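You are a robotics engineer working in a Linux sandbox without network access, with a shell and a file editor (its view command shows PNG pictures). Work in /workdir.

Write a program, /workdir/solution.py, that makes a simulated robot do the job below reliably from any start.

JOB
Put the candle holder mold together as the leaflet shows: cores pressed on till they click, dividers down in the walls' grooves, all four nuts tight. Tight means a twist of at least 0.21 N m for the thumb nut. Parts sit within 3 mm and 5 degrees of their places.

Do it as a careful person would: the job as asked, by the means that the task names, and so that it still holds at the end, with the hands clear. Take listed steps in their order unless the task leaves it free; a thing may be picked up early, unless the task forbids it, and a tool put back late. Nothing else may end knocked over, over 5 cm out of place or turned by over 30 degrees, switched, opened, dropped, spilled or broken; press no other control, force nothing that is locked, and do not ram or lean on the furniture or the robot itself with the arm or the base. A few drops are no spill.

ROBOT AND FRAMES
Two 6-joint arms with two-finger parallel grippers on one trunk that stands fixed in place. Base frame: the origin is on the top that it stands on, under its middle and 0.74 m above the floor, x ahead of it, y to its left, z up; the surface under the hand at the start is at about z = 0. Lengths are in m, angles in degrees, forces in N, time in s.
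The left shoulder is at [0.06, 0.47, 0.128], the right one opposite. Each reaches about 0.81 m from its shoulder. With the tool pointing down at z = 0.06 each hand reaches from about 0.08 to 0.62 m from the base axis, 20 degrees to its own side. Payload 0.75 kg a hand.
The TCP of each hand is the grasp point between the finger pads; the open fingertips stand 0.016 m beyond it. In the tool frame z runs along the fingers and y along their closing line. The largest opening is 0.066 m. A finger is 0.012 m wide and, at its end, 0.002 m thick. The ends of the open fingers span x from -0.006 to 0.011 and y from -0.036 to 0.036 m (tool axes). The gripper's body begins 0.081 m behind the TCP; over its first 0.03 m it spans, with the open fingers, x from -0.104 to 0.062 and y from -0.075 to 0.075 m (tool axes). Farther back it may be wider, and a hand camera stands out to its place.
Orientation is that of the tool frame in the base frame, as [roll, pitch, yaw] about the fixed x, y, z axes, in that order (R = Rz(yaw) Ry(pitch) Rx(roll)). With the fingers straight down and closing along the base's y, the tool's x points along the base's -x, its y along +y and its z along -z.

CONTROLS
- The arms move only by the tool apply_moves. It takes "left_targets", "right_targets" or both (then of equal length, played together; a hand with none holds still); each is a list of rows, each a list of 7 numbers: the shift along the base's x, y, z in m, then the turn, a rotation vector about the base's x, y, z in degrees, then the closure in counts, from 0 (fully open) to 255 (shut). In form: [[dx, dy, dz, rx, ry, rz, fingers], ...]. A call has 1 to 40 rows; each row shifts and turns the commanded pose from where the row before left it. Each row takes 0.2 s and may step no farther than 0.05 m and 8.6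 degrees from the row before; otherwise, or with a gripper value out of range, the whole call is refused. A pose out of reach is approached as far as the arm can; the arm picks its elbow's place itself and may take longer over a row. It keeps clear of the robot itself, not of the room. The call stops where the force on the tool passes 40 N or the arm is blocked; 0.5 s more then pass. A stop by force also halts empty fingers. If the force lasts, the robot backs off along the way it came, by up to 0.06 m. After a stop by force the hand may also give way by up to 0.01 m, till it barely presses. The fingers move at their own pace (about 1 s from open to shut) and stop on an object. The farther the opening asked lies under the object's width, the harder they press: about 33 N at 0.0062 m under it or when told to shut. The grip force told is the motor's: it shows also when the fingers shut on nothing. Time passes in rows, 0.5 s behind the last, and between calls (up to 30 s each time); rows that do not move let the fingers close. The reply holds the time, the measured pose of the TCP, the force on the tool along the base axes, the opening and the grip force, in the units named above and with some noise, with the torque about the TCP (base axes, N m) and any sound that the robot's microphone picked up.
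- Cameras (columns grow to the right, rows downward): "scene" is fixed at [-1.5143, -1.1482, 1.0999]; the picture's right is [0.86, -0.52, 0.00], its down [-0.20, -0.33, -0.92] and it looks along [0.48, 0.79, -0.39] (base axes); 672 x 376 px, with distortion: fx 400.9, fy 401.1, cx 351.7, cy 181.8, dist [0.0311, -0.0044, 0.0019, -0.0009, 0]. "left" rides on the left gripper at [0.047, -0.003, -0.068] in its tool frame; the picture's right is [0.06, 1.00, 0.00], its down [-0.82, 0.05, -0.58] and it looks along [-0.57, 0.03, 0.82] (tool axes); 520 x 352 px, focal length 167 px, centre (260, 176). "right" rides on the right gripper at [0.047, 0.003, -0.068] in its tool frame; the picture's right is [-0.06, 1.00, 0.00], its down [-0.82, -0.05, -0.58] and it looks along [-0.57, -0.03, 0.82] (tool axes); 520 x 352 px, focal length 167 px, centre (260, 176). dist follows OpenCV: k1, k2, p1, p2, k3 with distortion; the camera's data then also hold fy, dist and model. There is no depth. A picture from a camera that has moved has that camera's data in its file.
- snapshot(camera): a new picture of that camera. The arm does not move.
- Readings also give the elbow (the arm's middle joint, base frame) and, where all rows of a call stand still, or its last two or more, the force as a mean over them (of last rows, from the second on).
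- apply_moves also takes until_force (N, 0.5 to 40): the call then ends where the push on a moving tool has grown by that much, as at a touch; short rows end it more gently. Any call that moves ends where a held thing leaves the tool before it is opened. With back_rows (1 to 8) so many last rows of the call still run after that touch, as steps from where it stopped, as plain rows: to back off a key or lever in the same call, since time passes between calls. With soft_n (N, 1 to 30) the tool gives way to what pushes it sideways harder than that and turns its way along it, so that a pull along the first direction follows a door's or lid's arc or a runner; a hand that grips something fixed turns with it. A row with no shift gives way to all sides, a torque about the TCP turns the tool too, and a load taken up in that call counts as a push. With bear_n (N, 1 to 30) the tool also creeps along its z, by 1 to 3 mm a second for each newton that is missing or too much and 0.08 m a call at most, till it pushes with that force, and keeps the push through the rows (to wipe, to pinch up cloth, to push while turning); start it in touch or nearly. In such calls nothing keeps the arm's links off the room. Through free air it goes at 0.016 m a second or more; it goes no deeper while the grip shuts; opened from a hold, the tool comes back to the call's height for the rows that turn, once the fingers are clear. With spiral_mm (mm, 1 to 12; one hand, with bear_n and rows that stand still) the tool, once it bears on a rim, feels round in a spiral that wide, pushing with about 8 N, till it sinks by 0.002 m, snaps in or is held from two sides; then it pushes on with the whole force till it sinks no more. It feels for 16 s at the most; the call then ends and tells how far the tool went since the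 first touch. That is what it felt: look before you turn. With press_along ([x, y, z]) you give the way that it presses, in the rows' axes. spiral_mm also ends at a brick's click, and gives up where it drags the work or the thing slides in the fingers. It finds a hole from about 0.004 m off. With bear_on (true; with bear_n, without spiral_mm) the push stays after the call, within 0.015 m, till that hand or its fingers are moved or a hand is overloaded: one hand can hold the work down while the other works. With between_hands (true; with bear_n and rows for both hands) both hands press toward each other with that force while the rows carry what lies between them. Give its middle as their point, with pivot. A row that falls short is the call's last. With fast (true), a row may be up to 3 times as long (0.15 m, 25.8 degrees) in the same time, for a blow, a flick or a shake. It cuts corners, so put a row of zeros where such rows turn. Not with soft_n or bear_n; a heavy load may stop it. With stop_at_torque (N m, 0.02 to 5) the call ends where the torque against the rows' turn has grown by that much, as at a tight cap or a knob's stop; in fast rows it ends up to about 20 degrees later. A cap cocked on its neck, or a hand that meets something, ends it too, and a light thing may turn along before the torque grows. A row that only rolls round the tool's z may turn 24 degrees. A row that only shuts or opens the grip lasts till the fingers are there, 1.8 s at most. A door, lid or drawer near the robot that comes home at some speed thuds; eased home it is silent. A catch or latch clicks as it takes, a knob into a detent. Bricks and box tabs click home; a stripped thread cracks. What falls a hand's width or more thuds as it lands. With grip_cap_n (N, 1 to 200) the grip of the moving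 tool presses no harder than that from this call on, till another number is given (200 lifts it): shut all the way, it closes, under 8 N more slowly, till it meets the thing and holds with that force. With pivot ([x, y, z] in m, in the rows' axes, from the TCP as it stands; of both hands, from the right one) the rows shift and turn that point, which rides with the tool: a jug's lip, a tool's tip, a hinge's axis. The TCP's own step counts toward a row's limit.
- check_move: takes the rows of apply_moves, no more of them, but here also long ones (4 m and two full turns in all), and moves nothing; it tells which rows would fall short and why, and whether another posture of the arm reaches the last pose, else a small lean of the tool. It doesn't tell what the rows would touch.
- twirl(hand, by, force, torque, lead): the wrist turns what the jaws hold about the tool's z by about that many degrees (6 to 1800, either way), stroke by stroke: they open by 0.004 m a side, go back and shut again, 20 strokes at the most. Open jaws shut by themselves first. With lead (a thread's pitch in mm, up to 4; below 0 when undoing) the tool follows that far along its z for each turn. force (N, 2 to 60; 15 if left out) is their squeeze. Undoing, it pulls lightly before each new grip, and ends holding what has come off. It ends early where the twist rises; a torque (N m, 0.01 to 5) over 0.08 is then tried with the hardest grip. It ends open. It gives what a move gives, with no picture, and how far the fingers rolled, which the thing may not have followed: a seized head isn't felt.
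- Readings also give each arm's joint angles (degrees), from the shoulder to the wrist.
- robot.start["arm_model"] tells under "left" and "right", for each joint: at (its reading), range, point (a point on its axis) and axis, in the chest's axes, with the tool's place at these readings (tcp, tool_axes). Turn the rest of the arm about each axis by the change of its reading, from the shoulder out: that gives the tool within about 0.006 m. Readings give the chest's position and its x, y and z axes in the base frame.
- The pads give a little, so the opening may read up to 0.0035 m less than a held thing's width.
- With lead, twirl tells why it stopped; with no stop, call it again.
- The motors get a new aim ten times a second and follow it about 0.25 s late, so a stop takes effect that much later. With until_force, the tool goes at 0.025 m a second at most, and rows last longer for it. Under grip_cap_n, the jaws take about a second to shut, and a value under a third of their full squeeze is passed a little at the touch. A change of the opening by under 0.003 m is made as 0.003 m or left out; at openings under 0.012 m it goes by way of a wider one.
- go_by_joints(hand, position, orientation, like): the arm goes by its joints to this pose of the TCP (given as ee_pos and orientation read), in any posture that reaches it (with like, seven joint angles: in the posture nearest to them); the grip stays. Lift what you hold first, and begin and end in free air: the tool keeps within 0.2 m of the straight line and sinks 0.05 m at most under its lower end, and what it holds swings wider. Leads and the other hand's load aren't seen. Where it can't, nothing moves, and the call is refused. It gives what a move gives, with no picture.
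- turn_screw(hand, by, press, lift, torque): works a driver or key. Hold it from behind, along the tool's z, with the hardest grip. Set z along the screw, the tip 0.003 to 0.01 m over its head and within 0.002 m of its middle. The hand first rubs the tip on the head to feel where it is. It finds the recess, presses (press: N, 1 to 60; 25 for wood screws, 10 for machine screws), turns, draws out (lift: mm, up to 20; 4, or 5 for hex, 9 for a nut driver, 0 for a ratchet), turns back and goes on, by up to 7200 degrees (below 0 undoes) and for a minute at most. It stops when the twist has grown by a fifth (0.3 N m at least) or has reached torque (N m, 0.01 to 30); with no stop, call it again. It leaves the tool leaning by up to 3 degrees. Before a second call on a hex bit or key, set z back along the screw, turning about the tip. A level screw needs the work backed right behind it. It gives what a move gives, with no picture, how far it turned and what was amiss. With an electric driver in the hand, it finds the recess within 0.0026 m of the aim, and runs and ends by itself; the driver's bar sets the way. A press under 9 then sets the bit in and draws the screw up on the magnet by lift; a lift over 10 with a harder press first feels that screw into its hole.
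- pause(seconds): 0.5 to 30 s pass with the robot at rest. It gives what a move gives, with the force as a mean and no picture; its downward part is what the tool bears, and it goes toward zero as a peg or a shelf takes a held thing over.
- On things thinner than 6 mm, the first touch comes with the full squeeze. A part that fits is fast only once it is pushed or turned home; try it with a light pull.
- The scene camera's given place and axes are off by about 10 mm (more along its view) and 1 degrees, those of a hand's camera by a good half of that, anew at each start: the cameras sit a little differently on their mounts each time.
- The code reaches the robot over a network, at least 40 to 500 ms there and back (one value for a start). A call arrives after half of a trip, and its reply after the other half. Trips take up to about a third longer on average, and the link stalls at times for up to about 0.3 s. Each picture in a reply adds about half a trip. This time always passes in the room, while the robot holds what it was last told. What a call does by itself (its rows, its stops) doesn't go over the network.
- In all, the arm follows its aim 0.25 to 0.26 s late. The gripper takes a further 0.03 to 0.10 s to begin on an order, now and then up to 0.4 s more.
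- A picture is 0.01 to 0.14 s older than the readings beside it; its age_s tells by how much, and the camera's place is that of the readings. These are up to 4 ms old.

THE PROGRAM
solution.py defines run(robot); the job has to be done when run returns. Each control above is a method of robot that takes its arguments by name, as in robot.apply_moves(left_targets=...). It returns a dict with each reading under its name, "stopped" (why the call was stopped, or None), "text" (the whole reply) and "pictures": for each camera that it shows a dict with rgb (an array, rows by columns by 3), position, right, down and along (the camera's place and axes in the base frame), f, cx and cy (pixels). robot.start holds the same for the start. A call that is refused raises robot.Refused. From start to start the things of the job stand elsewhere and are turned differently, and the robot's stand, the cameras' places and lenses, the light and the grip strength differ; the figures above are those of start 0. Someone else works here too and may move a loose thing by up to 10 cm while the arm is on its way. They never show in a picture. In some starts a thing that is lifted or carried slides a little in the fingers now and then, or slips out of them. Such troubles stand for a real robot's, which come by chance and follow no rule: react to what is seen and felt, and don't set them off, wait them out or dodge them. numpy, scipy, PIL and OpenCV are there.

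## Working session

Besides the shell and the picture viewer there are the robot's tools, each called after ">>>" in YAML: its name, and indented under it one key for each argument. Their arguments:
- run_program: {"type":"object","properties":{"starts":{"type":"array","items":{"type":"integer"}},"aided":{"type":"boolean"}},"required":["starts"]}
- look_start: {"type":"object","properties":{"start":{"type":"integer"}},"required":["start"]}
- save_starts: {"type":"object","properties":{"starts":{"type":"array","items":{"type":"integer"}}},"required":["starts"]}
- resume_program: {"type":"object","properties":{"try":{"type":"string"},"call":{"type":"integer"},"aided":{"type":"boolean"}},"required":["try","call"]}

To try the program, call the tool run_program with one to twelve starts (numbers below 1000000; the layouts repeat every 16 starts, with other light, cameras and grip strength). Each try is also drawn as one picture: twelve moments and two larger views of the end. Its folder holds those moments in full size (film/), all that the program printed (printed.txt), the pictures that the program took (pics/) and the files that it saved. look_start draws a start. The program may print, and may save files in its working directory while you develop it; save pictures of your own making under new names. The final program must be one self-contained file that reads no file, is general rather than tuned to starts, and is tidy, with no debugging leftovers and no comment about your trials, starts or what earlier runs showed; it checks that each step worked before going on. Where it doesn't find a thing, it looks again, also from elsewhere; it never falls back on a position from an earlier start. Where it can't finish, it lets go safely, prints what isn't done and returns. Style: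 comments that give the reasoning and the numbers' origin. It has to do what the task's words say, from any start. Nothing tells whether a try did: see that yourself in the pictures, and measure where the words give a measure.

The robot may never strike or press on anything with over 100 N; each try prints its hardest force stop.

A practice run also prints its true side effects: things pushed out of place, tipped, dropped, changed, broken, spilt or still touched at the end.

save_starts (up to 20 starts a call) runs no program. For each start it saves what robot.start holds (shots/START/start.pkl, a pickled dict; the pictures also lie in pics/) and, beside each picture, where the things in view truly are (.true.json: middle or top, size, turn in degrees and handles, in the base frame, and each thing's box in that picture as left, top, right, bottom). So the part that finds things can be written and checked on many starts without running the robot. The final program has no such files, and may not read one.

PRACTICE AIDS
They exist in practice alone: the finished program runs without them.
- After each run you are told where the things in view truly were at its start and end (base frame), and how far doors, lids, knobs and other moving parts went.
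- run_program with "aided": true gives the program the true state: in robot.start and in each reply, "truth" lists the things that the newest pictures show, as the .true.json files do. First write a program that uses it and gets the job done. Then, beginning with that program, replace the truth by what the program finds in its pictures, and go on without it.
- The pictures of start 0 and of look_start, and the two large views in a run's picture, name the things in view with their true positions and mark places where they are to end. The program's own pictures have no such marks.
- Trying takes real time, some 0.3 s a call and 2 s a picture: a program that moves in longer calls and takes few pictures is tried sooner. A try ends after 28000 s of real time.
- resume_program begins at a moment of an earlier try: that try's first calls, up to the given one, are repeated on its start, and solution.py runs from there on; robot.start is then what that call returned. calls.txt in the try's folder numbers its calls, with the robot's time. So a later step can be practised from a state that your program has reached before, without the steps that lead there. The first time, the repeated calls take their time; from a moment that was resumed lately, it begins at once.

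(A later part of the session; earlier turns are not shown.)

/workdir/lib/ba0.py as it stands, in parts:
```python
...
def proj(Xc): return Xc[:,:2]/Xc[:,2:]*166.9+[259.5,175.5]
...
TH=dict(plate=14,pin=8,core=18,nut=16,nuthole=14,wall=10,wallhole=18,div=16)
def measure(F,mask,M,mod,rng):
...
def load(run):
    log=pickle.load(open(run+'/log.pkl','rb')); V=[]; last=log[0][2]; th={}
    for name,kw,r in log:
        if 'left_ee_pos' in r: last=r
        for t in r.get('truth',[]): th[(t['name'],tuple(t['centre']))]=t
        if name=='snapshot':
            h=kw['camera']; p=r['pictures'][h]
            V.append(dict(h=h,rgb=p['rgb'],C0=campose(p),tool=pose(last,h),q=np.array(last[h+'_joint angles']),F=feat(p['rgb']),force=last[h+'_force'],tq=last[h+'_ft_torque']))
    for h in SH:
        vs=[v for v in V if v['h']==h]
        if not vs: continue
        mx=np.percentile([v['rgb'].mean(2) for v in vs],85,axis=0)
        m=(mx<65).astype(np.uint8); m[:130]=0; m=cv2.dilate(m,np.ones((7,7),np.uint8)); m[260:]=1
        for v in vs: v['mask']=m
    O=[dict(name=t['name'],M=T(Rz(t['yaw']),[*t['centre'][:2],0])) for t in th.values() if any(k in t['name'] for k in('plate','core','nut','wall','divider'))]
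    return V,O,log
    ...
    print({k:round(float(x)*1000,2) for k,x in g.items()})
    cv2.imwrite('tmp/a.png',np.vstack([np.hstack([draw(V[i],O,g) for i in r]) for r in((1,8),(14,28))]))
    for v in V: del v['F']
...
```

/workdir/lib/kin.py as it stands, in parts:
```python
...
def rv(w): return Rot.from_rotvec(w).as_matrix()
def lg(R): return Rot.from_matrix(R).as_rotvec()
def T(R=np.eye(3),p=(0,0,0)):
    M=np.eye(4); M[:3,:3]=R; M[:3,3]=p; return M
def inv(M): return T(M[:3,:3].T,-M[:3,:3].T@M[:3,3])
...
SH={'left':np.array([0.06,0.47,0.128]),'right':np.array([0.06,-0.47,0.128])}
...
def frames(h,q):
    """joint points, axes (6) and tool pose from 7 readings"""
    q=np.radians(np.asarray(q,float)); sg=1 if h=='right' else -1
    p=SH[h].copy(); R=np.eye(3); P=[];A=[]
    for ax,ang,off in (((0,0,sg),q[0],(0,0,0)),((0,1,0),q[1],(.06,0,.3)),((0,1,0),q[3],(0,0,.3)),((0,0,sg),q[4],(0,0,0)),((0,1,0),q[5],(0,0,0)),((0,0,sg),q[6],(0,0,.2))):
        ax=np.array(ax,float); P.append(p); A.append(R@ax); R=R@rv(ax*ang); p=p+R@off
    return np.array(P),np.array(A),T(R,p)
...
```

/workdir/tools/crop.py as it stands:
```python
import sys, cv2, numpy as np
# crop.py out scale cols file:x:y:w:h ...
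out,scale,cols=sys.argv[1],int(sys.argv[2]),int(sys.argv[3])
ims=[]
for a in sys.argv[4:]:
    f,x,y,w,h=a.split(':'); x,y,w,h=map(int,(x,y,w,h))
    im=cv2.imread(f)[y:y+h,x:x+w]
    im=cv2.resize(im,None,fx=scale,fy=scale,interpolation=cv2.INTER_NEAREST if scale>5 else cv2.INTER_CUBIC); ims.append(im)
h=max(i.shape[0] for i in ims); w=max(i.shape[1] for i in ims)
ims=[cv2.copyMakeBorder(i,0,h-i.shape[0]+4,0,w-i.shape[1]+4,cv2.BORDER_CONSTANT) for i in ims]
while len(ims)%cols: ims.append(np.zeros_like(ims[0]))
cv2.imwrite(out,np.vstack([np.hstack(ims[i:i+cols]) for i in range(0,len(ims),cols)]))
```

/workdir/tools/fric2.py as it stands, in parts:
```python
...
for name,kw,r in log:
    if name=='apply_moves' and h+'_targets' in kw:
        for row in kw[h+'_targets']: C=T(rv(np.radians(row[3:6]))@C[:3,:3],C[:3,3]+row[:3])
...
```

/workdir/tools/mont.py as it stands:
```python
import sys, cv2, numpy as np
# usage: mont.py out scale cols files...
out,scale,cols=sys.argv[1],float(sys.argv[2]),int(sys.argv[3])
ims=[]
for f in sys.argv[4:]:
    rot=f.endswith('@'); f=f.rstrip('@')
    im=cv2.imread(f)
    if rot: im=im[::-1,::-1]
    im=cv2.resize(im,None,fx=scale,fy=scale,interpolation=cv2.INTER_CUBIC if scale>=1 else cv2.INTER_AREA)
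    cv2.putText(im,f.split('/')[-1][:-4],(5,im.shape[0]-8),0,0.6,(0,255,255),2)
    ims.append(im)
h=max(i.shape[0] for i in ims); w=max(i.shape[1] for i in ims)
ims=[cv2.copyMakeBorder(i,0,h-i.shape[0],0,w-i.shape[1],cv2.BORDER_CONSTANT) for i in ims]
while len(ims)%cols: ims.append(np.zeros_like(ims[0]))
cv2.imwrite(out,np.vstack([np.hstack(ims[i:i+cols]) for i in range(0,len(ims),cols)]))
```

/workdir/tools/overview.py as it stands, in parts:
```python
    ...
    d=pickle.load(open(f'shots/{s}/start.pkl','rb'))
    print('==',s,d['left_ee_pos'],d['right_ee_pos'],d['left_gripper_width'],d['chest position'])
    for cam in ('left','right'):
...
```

```bash
cd /workdir; cat > tools/col.py <<'E'
import pickle, json, numpy as np, cv2
np.set_printoptions(precision=2,suppress=True,linewidth=200)
S={}
for s in range(36):
    d=pickle.load(open(f'shots/{s}/start.pkl','rb'))
    for cam in('left','right'):
        im=d['pictures'][cam]['rgb'].astype(float); r,g,b=im.transpose(2,0,1)
        top=im[:130].reshape(-1,3); m=(top[:,0]>top[:,1]*1.05)&(top[:,1]>top[:,2]*1.1)&(top[:,0]<top[:,1]*1.4)&(top[:,0]>90); tab=np.median(top[m],0)
        S.setdefault('table',[]).append(tab); S.setdefault('finger',[]).append(np.median(im[200:215,110:140].reshape(-1,3),0))
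        for t in json.load(open(f'shots/{s}/pics/000_{cam}.true.json'))['things']:
            if 'box' not in t: continue
            x0,y0,x1,y1=t['box']; P=im[y0:y1,x0:x1].reshape(-1,3)
            if len(P)<100 or y1>150 or x0<2 or x1>518: continue
            n=t['name'].split()[-1]
            if n=='core': f=P[:,0]-P[:,1]
            elif n=='nut': f=P[:,0]-P[:,2]
            elif n=='divider': f=P[:,2]-P[:,0]
            elif n=='wall': f=P[:,2]
            elif n=='plate': f=-abs(P.mean(1)-65)
            else: continue
            c=np.median(P[f>=np.percentile(f,80 if n!='wall' else 92)],0); S.setdefault(n,[]).append(c); S.setdefault(n+'/t',[]).append(c/tab)
for k,v in S.items():
    v=np.array(v); q=np.c_[v,v[:,0]/v[:,1],v[:,2]/v[:,1]]
    print(k,len(v)); print(np.percentile(q,[0,5,50,95,100],axis=0).T.round(2).tolist())
E
python3 tools/col.py
```

```text
table 72
[[152.0, 159.0, 178.0, 208.8, 222.0], [131.0, 137.0, 154.0, 181.35, 190.0], [103.0, 106.1, 120.5, 144.45, 148.0], [1.08, 1.11, 1.15, 1.19, 1.22], [0.72, 0.73, 0.77, 0.82, 0.83]]
finger 72
[[19.0, 26.0, 34.5, 119.13, 170.0], [18.0, 23.55, 32.0, 107.75, 168.0], [17.0, 20.55, 30.0, 89.98, 150.0], [0.96, 1.0, 1.08, 1.17, 1.24], [0.74, 0.83, 0.93, 0.99, 1.03]]
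wall 18
[[235.0, 235.85, 250.0, 255.0, 255.0], [230.0, 232.55, 252.5, 255.0, 255.0], [217.0, 224.65, 249.5, 255.0, 255.0], [0.98, 0.98, 1.0, 1.03, 1.03], [0.93, 0.94, 0.99, 1.0, 1.0]]
wall/t 18
[[1.24, 1.3, 1.42, 1.5, 1.51], [1.47, 1.51, 1.63, 1.71, 1.76], [1.81, 1.83, 2.07, 2.21, 2.29], [0.85, 0.86, 0.88, 0.89, 0.89], [1.2, 1.24, 1.27, 1.32, 1.33]]
divider 166
[[62.0, 84.0, 104.0, 129.0, 139.0], [85.0, 129.0, 149.0, 175.0, 183.0], [132.5, 193.62, 221.0, 249.0, 254.0], [0.6, 0.62, 0.7, 0.76, 0.79], [1.35, 1.39, 1.47, 1.58, 1.62]]
divider/t 166
[[0.33, 0.48, 0.57, 0.68, 0.71], [0.52, 0.82, 0.95, 1.06, 1.12], [1.05, 1.58, 1.81, 1.97, 2.06], [0.52, 0.55, 0.61, 0.65, 0.68], [1.73, 1.79, 1.91, 2.01, 2.06]]
core 69
[[160.0, 193.4, 235.0, 255.0, 255.0], [71.0, 89.7, 114.0, 143.6, 158.0], [102.0, 126.0, 161.0, 191.8, 201.0], [1.61, 1.73, 2.05, 2.22, 2.3], [1.25, 1.28, 1.4, 1.49, 1.51]]
core/t 69
[[0.91, 1.1, 1.28, 1.38, 1.5], [0.5, 0.6, 0.73, 0.85, 0.9], [0.93, 1.13, 1.34, 1.47, 1.59], [1.4, 1.49, 1.77, 1.89, 1.92], [1.62, 1.66, 1.85, 1.92, 1.94]]
nut 93
[[185.0, 208.0, 240.0, 255.0, 255.0], [112.0, 127.8, 154.0, 178.0, 188.0], [41.0, 52.6, 68.0, 90.8, 101.0], [1.36, 1.42, 1.56, 1.66, 1.76], [0.36, 0.38, 0.44, 0.53, 0.56]]
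nut/t 93
[[1.09, 1.19, 1.31, 1.41, 1.5], [0.77, 0.85, 0.98, 1.07, 1.15], [0.38, 0.45, 0.55, 0.71, 0.76], [1.16, 1.23, 1.36, 1.44, 1.49], [0.45, 0.5, 0.57, 0.69, 0.71]]
plate 17
[[63.0, 63.8, 70.0, 78.2, 83.0], [66.0, 66.8, 69.0, 80.6, 83.0], [61.0, 64.2, 72.0, 81.6, 84.0], [0.94, 0.95, 0.98, 1.04, 1.09], [0.88, 0.94, 1.01, 1.05, 1.09]]
plate/t 17
[[0.36, 0.36, 0.4, 0.45, 0.45], [0.41, 0.41, 0.46, 0.51, 0.53], [0.47, 0.51, 0.6, 0.67, 0.71], [0.84, 0.84, 0.86, 0.89, 0.93], [1.14, 1.2, 1.28, 1.32, 1.35]]
```

```bash
cd /workdir; cat > tools/finger.py <<'E'
import sys; sys.path.insert(0,'lib')
from ba0 import *
from scipy.optimize import least_squares
np.set_printoptions(precision=2,suppress=True,linewidth=200)
cams={}
for run in ('runs/004_start0','runs/004_start1','runs/004_start12'):
    V,O,g=pickle.load(open(run+'/ba.pkl','rb')); VV=V
    V=[v for v in V if v['n'][0]/v['n'][1]>.75]
    for v in V: v['P'],v['A'],v['fk']=frames(v['h'],v['q'])
    X0={h:inv([v for v in V if v['h']==h][0]['tool'])@[v for v in V if v['h']==h][0]['C0'] for h in SH}
    def res(x):
        out=[]
        for v in V:
            y=x[:11] if v['h']=='left' else x[11:22]; M=np.eye(4)
            for j in range(5): R=rv(v['A'][j]*y[j]); M=M@T(R,v['P'][j]-R@v['P'][j])
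            C=T(rv([0,0,x[24]]),[x[22],x[23],0])@M@v['tool']@X0[v['h']]@T(rv(y[8:11]),y[5:8]); D=inv(C)@v['C']; out.append(np.r_[D[:3,3]*1000,np.degrees(lg(D[:3,:3]))*5])
        return np.r_[np.concatenate(out),x*10]
    s=least_squares(res,np.zeros(25),loss='soft_l1',f_scale=.3); x=s.x; print(run,(s.fun[:-25].reshape(-1,6)/[1,1,1,5,5,5]).std(0),x[22:]*[1000,1000,57])
    for h,y in (('left',x[:11]),('right',x[11:22])):
        X=X0[h]@T(rv(y[8:11]),y[5:8]); print(h,np.degrees(y[:5]),X[:3,3]*1000)
        im=np.percentile([v['rgb'].mean(2) for v in VV if v['h']==h],80,axis=0)
        cams[run[-2:]+h]=dict(X=X,ims=[(0.066,im)])
log=pickle.load(open('runs/005_start12/log.pkl','rb'))
for k,(name,kw,r) in enumerate(log):
    if name=='apply_moves': last=r
    if name=='snapshot' and k>14:
        h=kw['camera']; cams['12'+h]['ims'].append((last[h+'_gripper_width'],r['pictures'][h]['rgb'].mean(2)))
def edges(f,w):
    xa,zt,sx,t0,ti,xb,tb,sb,st=f; out=[]
    for s in(-1,1):
        y=w/2
        d=np.linspace(.003,.05,24)[:,None]; u=np.array([-sx,s*ti,-1]); out.append(([-xa,s*(y+t0),zt]+d*u,np.tile(u,(24,1)),np.tile([0,-s,0],(24,1))))
        d=np.linspace(.003,.028,14)[:,None]; u=np.array([sb,s*st,-1]); out.append(([xb,s*(y+tb),zt]+d*u,np.tile(u,(14,1)),np.tile([0,s,0],(14,1))))
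        d=np.linspace(-.4,.4,3)[:,None]; u=np.array([1,0,0]); out.append(([0,s*(y+t0),zt]+d*u*xa,np.tile(u,(3,1)),np.tile([0,-s,1],(3,1))))
    return [np.concatenate([o[i] for o in out]).astype(float) for i in range(3)]+[np.array(['plate']*82)]
TH['plate']=6
f=np.array([.003,.016,.25,0,0,.003,.001,.25,.35]); names=list(cams); z=np.zeros((352,520),np.uint8)
x=np.r_[f,np.zeros(6*len(names))]
def camX(x,i): y=x[9+6*i:][:6]; return T(rv(y[3:]),y[:3])@cams[names[i]]['X']
for rng in (14,10,6,4,3,2,2):
    obs=[]
    for i,n in enumerate(names):
        for w,im in cams[n]['ims']:
            if w<.01: continue
            ok,q,N=measure({'plate':-im},z,inv(camX(x,i)),edges(x[:9],w),rng); obs.append((i,w,ok,q,N))
    def res(x):
        out=[]
        for i,w,ok,q,N in obs:
            M=inv(camX(x,i)); X=edges(x[:9],w)[0][ok]; out.append(((proj(X@M[:3,:3].T+M[:3,3])-q[ok])*N[ok]).sum(1)/.3)
        return np.r_[np.concatenate(out),(x[9:].reshape(-1,6)/[.0004,.0004,.0005,.002,.002,.05]).ravel()*3,(x[:9]-f)/[.002,.003,.3,.002,.05,.002,.002,.3,.3]]
    s=least_squares(res,x,loss='cauchy' if rng<8 else 'soft_l1',f_scale=max(1,rng/2),x_scale='jac'); x=s.x
    print(rng,np.median(abs(s.fun))*.3,x[:9]*[1e3,1e3,1,1e3,1,1e3,1e3,1,1])
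print(x[9:].reshape(-1,6)*[1e3,1e3,1e3,57.3,57.3,57.3])
ims=[]
for i,n in enumerate(names):
    cams[n]['X2']=camX(x,i); print(n,camX(x,i)[:3,3]*1000,camX(x,i)[:3,2],camX(x,i)[:3,0])
    for w,im in cams[n]['ims'][:1]+cams[n]['ims'][3:6:2]:
        a=cv2.cvtColor(cv2.resize(np.clip(im*1.5,0,255).astype(np.uint8),None,fx=3,fy=3),cv2.COLOR_GRAY2BGR); M=inv(camX(x,i))
        for u in proj(edges(x[:9],w)[0]@M[:3,:3].T+M[:3,3]): cv2.circle(a,tuple(np.round(((u+.5)*3-.5)*16).astype(int)),20,(0,0,255),-1,cv2.LINE_AA,4)
        ims.append(a[380:780,400:1160])
cv2.imwrite('tmp/a.png',np.vstack([np.hstack(ims[i:i+2]) for i in (0,2,4,8)]))
for n in names: cams[n]['X']=cams[n].pop('X2')
pickle.dump(cams,open('tmp/cams.pkl','wb'))
E
python3 tools/finger.py
```

```text
runs/004_start0 [0.68 0.62 0.35 0.08 0.1  0.07] [ 2.03  2.31 -0.2 ]
left [ 0.45 -0.04 -0.17 -0.37 -0.31] [ 54.25  -3.58 -77.51]
right [ 1.05  0.27 -0.11 -2.86  0.02] [ 48.62  -5.44 -77.81]
runs/004_start1 [0.32 0.42 0.4  0.06 0.06 0.06] [ 4.74 -0.04 -0.38]
left [-1.27 -0.42  0.34  2.1   2.38] [ 53.5   -8.03 -70.67]
right [-0.12 -0.24  0.19  1.62  0.28] [ 49.6    3.68 -63.69]
runs/004_start12 [0.32 0.32 0.37 0.08 0.06 0.06] [ 2.74  0.49 -0.34]
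left [-0.26 -0.23  0.08  0.02  1.45] [ 52.16  -0.62 -71.48]
right [ 0.29 -0.35  0.33  0.34 -0.37] [ 41.5    9.64 -72.44]
14 0.2627575051609584 [ 2.12 17.83  0.32  0.65  0.08  9.35 -0.5   0.05  0.72]
10 0.1250281280071128 [ 1.48 16.67  0.35  0.19  0.09  8.68  0.92  0.22  0.41]
6 0.096200626250471 [ 1.22 16.13  0.36  0.02  0.1   8.53  2.04  0.2   0.44]
4 0.09433521244864392 [ 1.2  16.06  0.36  0.02  0.1   8.39  2.44  0.2   0.43]
3 0.08835344960317516 [ 1.19 16.02  0.36  0.01  0.1   8.4   2.42  0.2   0.43]
2 0.08595539001691432 [ 1.16 15.93  0.37 -0.01  0.1   8.4   2.48  0.2   0.43]
2 0.08883383359672596 [ 1.18 15.98  0.37 -0.    0.1   8.42  2.36  0.2   0.43]
[[-0.29 -0.16 -0.07 -0.02  0.    0.31]
 [ 0.47 -0.04  0.55  0.03 -0.01  3.2 ]
 [ 0.07 -0.   -0.85 -0.02 -0.    1.58]
 [ 0.    0.12  0.05  0.13  0.    2.03]
 [-0.11 -0.12  0.02 -0.16  0.02 -1.39]
 [ 0.01 -0.06 -0.96  0.13 -0.01 -3.01]]
t0left [ 53.97  -3.46 -77.58] [-0.58  0.02  0.81] [0.05 1.   0.01]
t0right [ 49.32  -2.71 -77.26] [-0.57 -0.03  0.82] [-0.06  1.   -0.  ]
t1left [ 53.78  -6.58 -71.52] [-0.57  0.03  0.82] [ 0.05  1.   -0.  ]
t1right [ 49.43   5.7  -63.63] [-0.57 -0.04  0.82] [-0.06  1.    0.  ]
12left [ 51.99  -2.19 -71.47] [-0.57  0.05  0.82] [ 0.07  1.   -0.01]
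12right [ 41.98   7.55 -73.37] [-0.59 -0.03  0.81] [-0.06  1.   -0.01]
```

View /workdir/tmp/a.png

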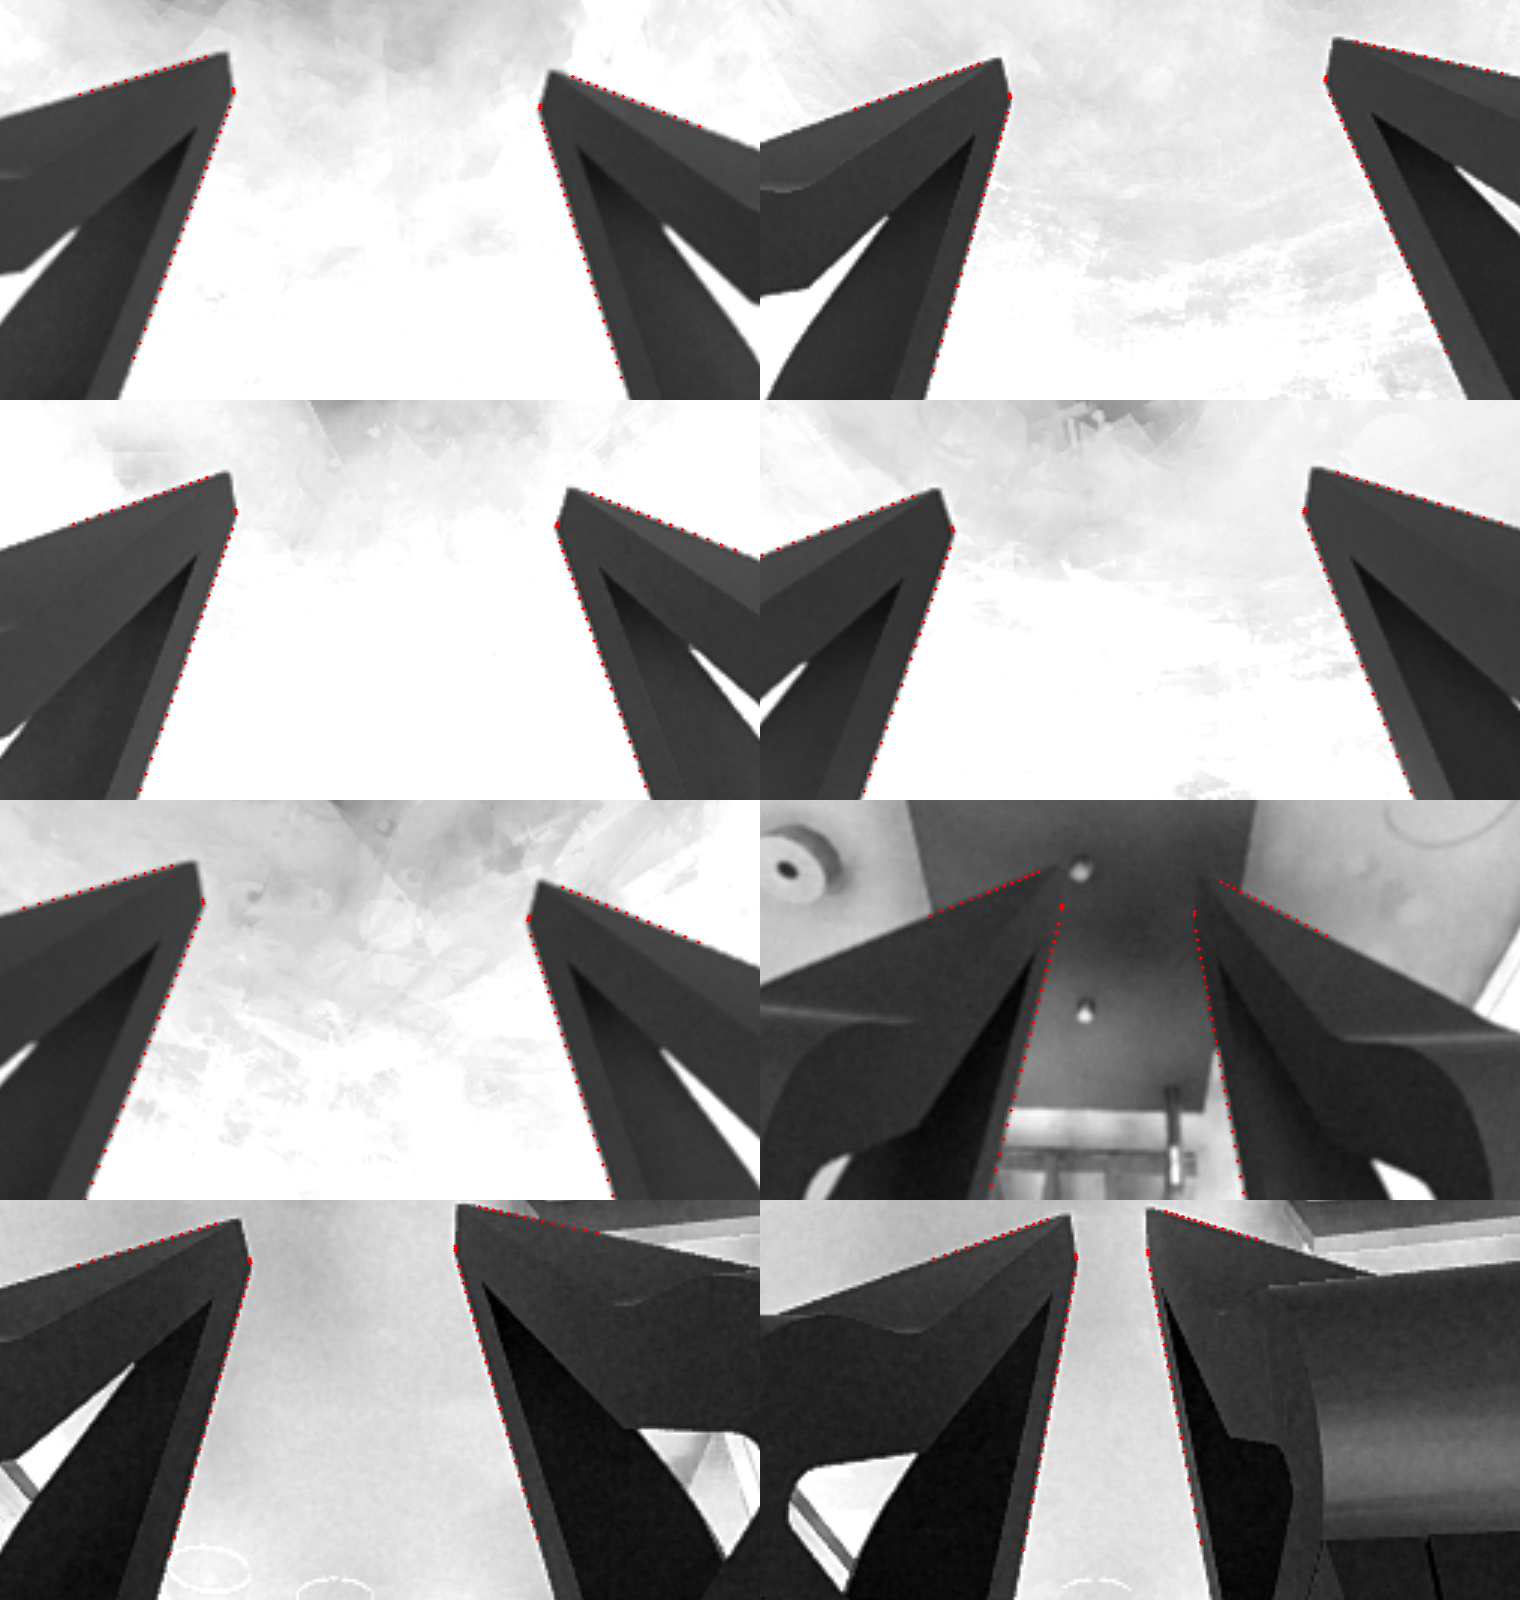

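```bash
cd /workdir
python3 - <<'E'
import re
s=open('/workdir/tools/finger.py').read()
s=s.replace("xa,zt,sx,t0,ti,xb,tb,sb,st=f","xa,zt,sx,t0,ti,xb,tb,sb,st,t1=f")
s=s.replace("d=np.linspace(-.4,.4,3)[:,None]; u=np.array([1,0,0]); out.append(([0,s*(y+t0),zt]+d*u*xa,np.tile(u,(3,1)),np.tile([0,-s,1],(3,1))))","d=np.linspace(.2,.7,5)[:,None]; u=np.array([xa+xb,s*(t1-t0),0]); out.append(([-xa,s*(y+t0),zt]+d*u,np.tile(u*100,(5,1)),np.tile([0,-s,0],(5,1))))")
s=s.replace("*82","*86").replace("f=np.array([.003,.016,.25,0,0,.003,.001,.25,.35])","f=np.array([.0012,.016,.37,0,0.1,.0084,.0024,.2,.43,0])").replace("x[:9]","x[:10]").replace("x[9:]","x[10:]").replace("x[9+6*i:]","x[10+6*i:]").replace(".3,.3]]",".3,.3,.002]]").replace("1e3,1e3,1,1])","1e3,1e3,1,1,1e3])").replace("(14,10,6,4,3,2,2)","(10,6,4,3,2,2)").replace("precision=2","precision=3")
open('/workdir/tools/finger.py','w').write(s)
E
python3 tools/finger.py | sed -n '15,21p'
python3 - <<'E'
import sys; sys.path.insert(0,'/workdir/lib')
from ba0 import *
cams=pickle.load(open('/workdir/tmp/cams.pkl','rb')); ims=[]
def poly(w,s):
    y=w/2
    return np.array([[-.0012-.37*.06,s*(y+.006),-.044],[-.0012,s*y,.016],[.0084,s*y,.016],[.0084,s*(y+.0024),.016],[.0084+.2*.04,s*(y+.0024+.43*.04),-.024],[.021,s*(y+.002),-.024],[.021,s*(y+.2),-.024],[-.02,s*(y+.2),-.07],[-.03,s*(y+.008),-.07]])
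for n,k in (('t0left',0),('t1right',0),('12right',0),('12right',3),('12right',4),('12left',6)):
    w,im=cams[n]['ims'][k]; a=cv2.cvtColor(np.clip(im*1.5,0,255).astype(np.uint8),cv2.COLOR_GRAY2BGR); M=inv(cams[n]['X'])
    for s in(-1,1): cv2.polylines(a,[np.round(proj(poly(w,s)@M[:3,:3].T+M[:3,3])).astype(np.int32)],True,(0,0,255))
    ims.append(a)
cv2.imwrite('/workdir/tmp/a.png',np.vstack([np.hstack(ims[i:i+3]) for i in (0,3)]))
E
```

```text
2 0.08861774688353541 [ 1.144 16.021  0.366 -0.014  0.103  8.433  2.347  0.204  0.429  0.058]
[[-0.282 -0.14  -0.084 -0.027  0.002  0.329]
 [ 0.482 -0.052  0.578  0.023 -0.009  3.174]
 [ 0.079 -0.005 -0.854 -0.025 -0.001  1.58 ]
 [ 0.002  0.135  0.084  0.23   0.002  2.096]
 [-0.097 -0.107  0.016 -0.168  0.045 -1.372]
 [ 0.02  -0.059 -0.906  0.132 -0.014 -3.012]]
```

View /workdir/tmp/a.png

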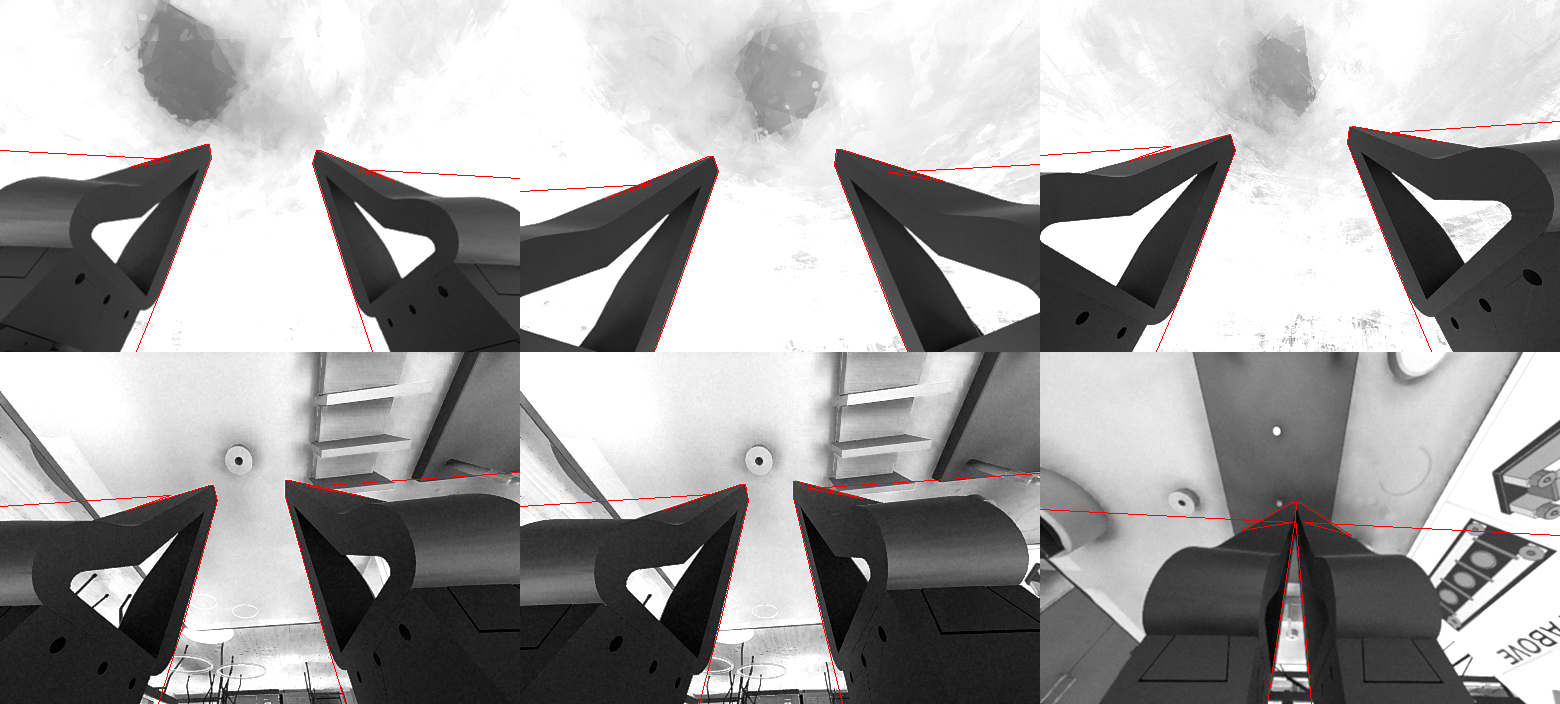

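```bash
cd /workdir; ls; cat lib/kin.py; cat solution.py
```

```text
lib
pics
runs
shots
solution.py
start0
tmp
tools
import numpy as np
from scipy.spatial.transform import Rotation as Rot
DOWN=np.diag([-1.,1,-1])
def Rz(a): return Rot.from_euler('z',a,degrees=True).as_matrix()
def Ry(a): return Rot.from_euler('y',a,degrees=True).as_matrix()
def Rx(a): return Rot.from_euler('x',a,degrees=True).as_matrix()
def rv(w): return Rot.from_rotvec(w).as_matrix()
def lg(R): return Rot.from_matrix(R).as_rotvec()
def T(R=np.eye(3),p=(0,0,0)):
    M=np.eye(4); M[:3,:3]=R; M[:3,3]=p; return M
def inv(M): return T(M[:3,:3].T,-M[:3,:3].T@M[:3,3])
def pose(r,h): return T(Rot.from_euler('xyz',r[h+'_orientation'],degrees=True).as_matrix(),r[h+'_ee_pos'])
def campose(p):
    A=np.array([p['right'],p['down'],p['along']]).T
    u,_,vt=np.linalg.svd(A); return T(u@vt,p['position'])
SH={'left':np.array([0.06,0.47,0.128]),'right':np.array([0.06,-0.47,0.128])}
def reach(h,p,R): return np.linalg.norm(np.array(p)-0.2*R[:,2]-SH[h])
class Dev:
    def __init__(s,robot):
        s.robot=robot; s.r=robot.start; s.log=[('start',{},s.r)]
        s.cmd={h:pose(s.r,h) for h in SH}; s.g={h:0 for h in SH}
    def call(s,name,**kw):
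        r=getattr(s.robot,name)(**kw); s.log.append((name,kw,r))
        if 'left_ee_pos' in r: s.r=r
        return r
    def go(s,h,p,R,g=None,hold=0,step=0.03,**kw):
        if g is not None: s.g[h]=g
        p=np.array(p,float); C=s.cmd[h]
        d=p-C[:3,3]; w=np.degrees(lg(R@C[:3,:3].T))
        n=int(max(1,np.ceil(np.linalg.norm(d)/step),np.ceil(np.linalg.norm(w)/8)))
        r=s.call('apply_moves',**{h+'_targets':[[*(d/n),*(w/n),s.g[h]]]*n+[[0]*6+[s.g[h]]]*hold},**kw)
        s.cmd[h]=T(R,p)
        return r
    def snap(s,h): return s.call('snapshot',camera=h)
    def save(s):
        import pickle; pickle.dump(s.log,open('log.pkl','wb'))
def frames(h,q):
    """joint points, axes (6) and tool pose from 7 readings"""
    q=np.radians(np.asarray(q,float)); sg=1 if h=='right' else -1
    p=SH[h].copy(); R=np.eye(3); P=[];A=[]
    for ax,ang,off in (((0,0,sg),q[0],(0,0,0)),((0,1,0),q[1],(.06,0,.3)),((0,1,0),q[3],(0,0,.3)),((0,0,sg),q[4],(0,0,0)),((0,1,0),q[5],(0,0,0)),((0,0,sg),q[6],(0,0,.2))):
        ax=np.array(ax,float); P.append(p); A.append(R@ax); R=R@rv(ax*ang); p=p+R@off
    return np.array(P),np.array(A),T(R,p)
def ik(h,M,q0):
    q=np.array(q0,float); idx=[0,1,3,4,5,6]
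    for it in range(8):
        P,A,F=frames(h,q); e=np.r_[M[:3,3]-F[:3,3],lg(M[:3,:3]@F[:3,:3].T)]
        J=np.r_[np.cross(A,F[:3,3]-P).T,A.T]; q[idx]+=np.degrees(np.linalg.solve(J,e))
    return q
import sys; sys.path.insert(0,'/workdir/lib')
from kin import *
def run(robot):
    D=Dev(robot)
    R=Rz(-90)@DOWN; p=np.array([0.3,0.05,0.14])
    for h,sg in (('left',1),):
        r=D.call('go_by_joints',hand=h,position=list(p),orientation=[180,0,90]); D.cmd[h]=T(R,p); print(r['text'][:300])
        for k in range(10): D.call('pause',seconds=2.0)
        p=p+[0,0,0.03]; D.go(h,p,R)
        for k in range(16): D.call('pause',seconds=1.0 if k<8 else 4.)
        p=p+[0,0.03,0.0]; D.go(h,p,R)
        for k in range(16): D.call('pause',seconds=1.0 if k<8 else 4.)
        p=p+[0,-0.002,0.0]; D.go(h,p,R)
        for k in range(8): D.call('pause',seconds=1.0 if k<4 else 4.)
        p=p+[0.002,0,0.0]; D.go(h,p,R)
        for k in range(8): D.call('pause',seconds=1.0 if k<4 else 4.)
        for a in (1,-1,1,-1):
            p=p+[0,0,0.03*a]; D.go(h,p,R,step=0.002); D.call('pause',seconds=1.0)
    D.save()
```

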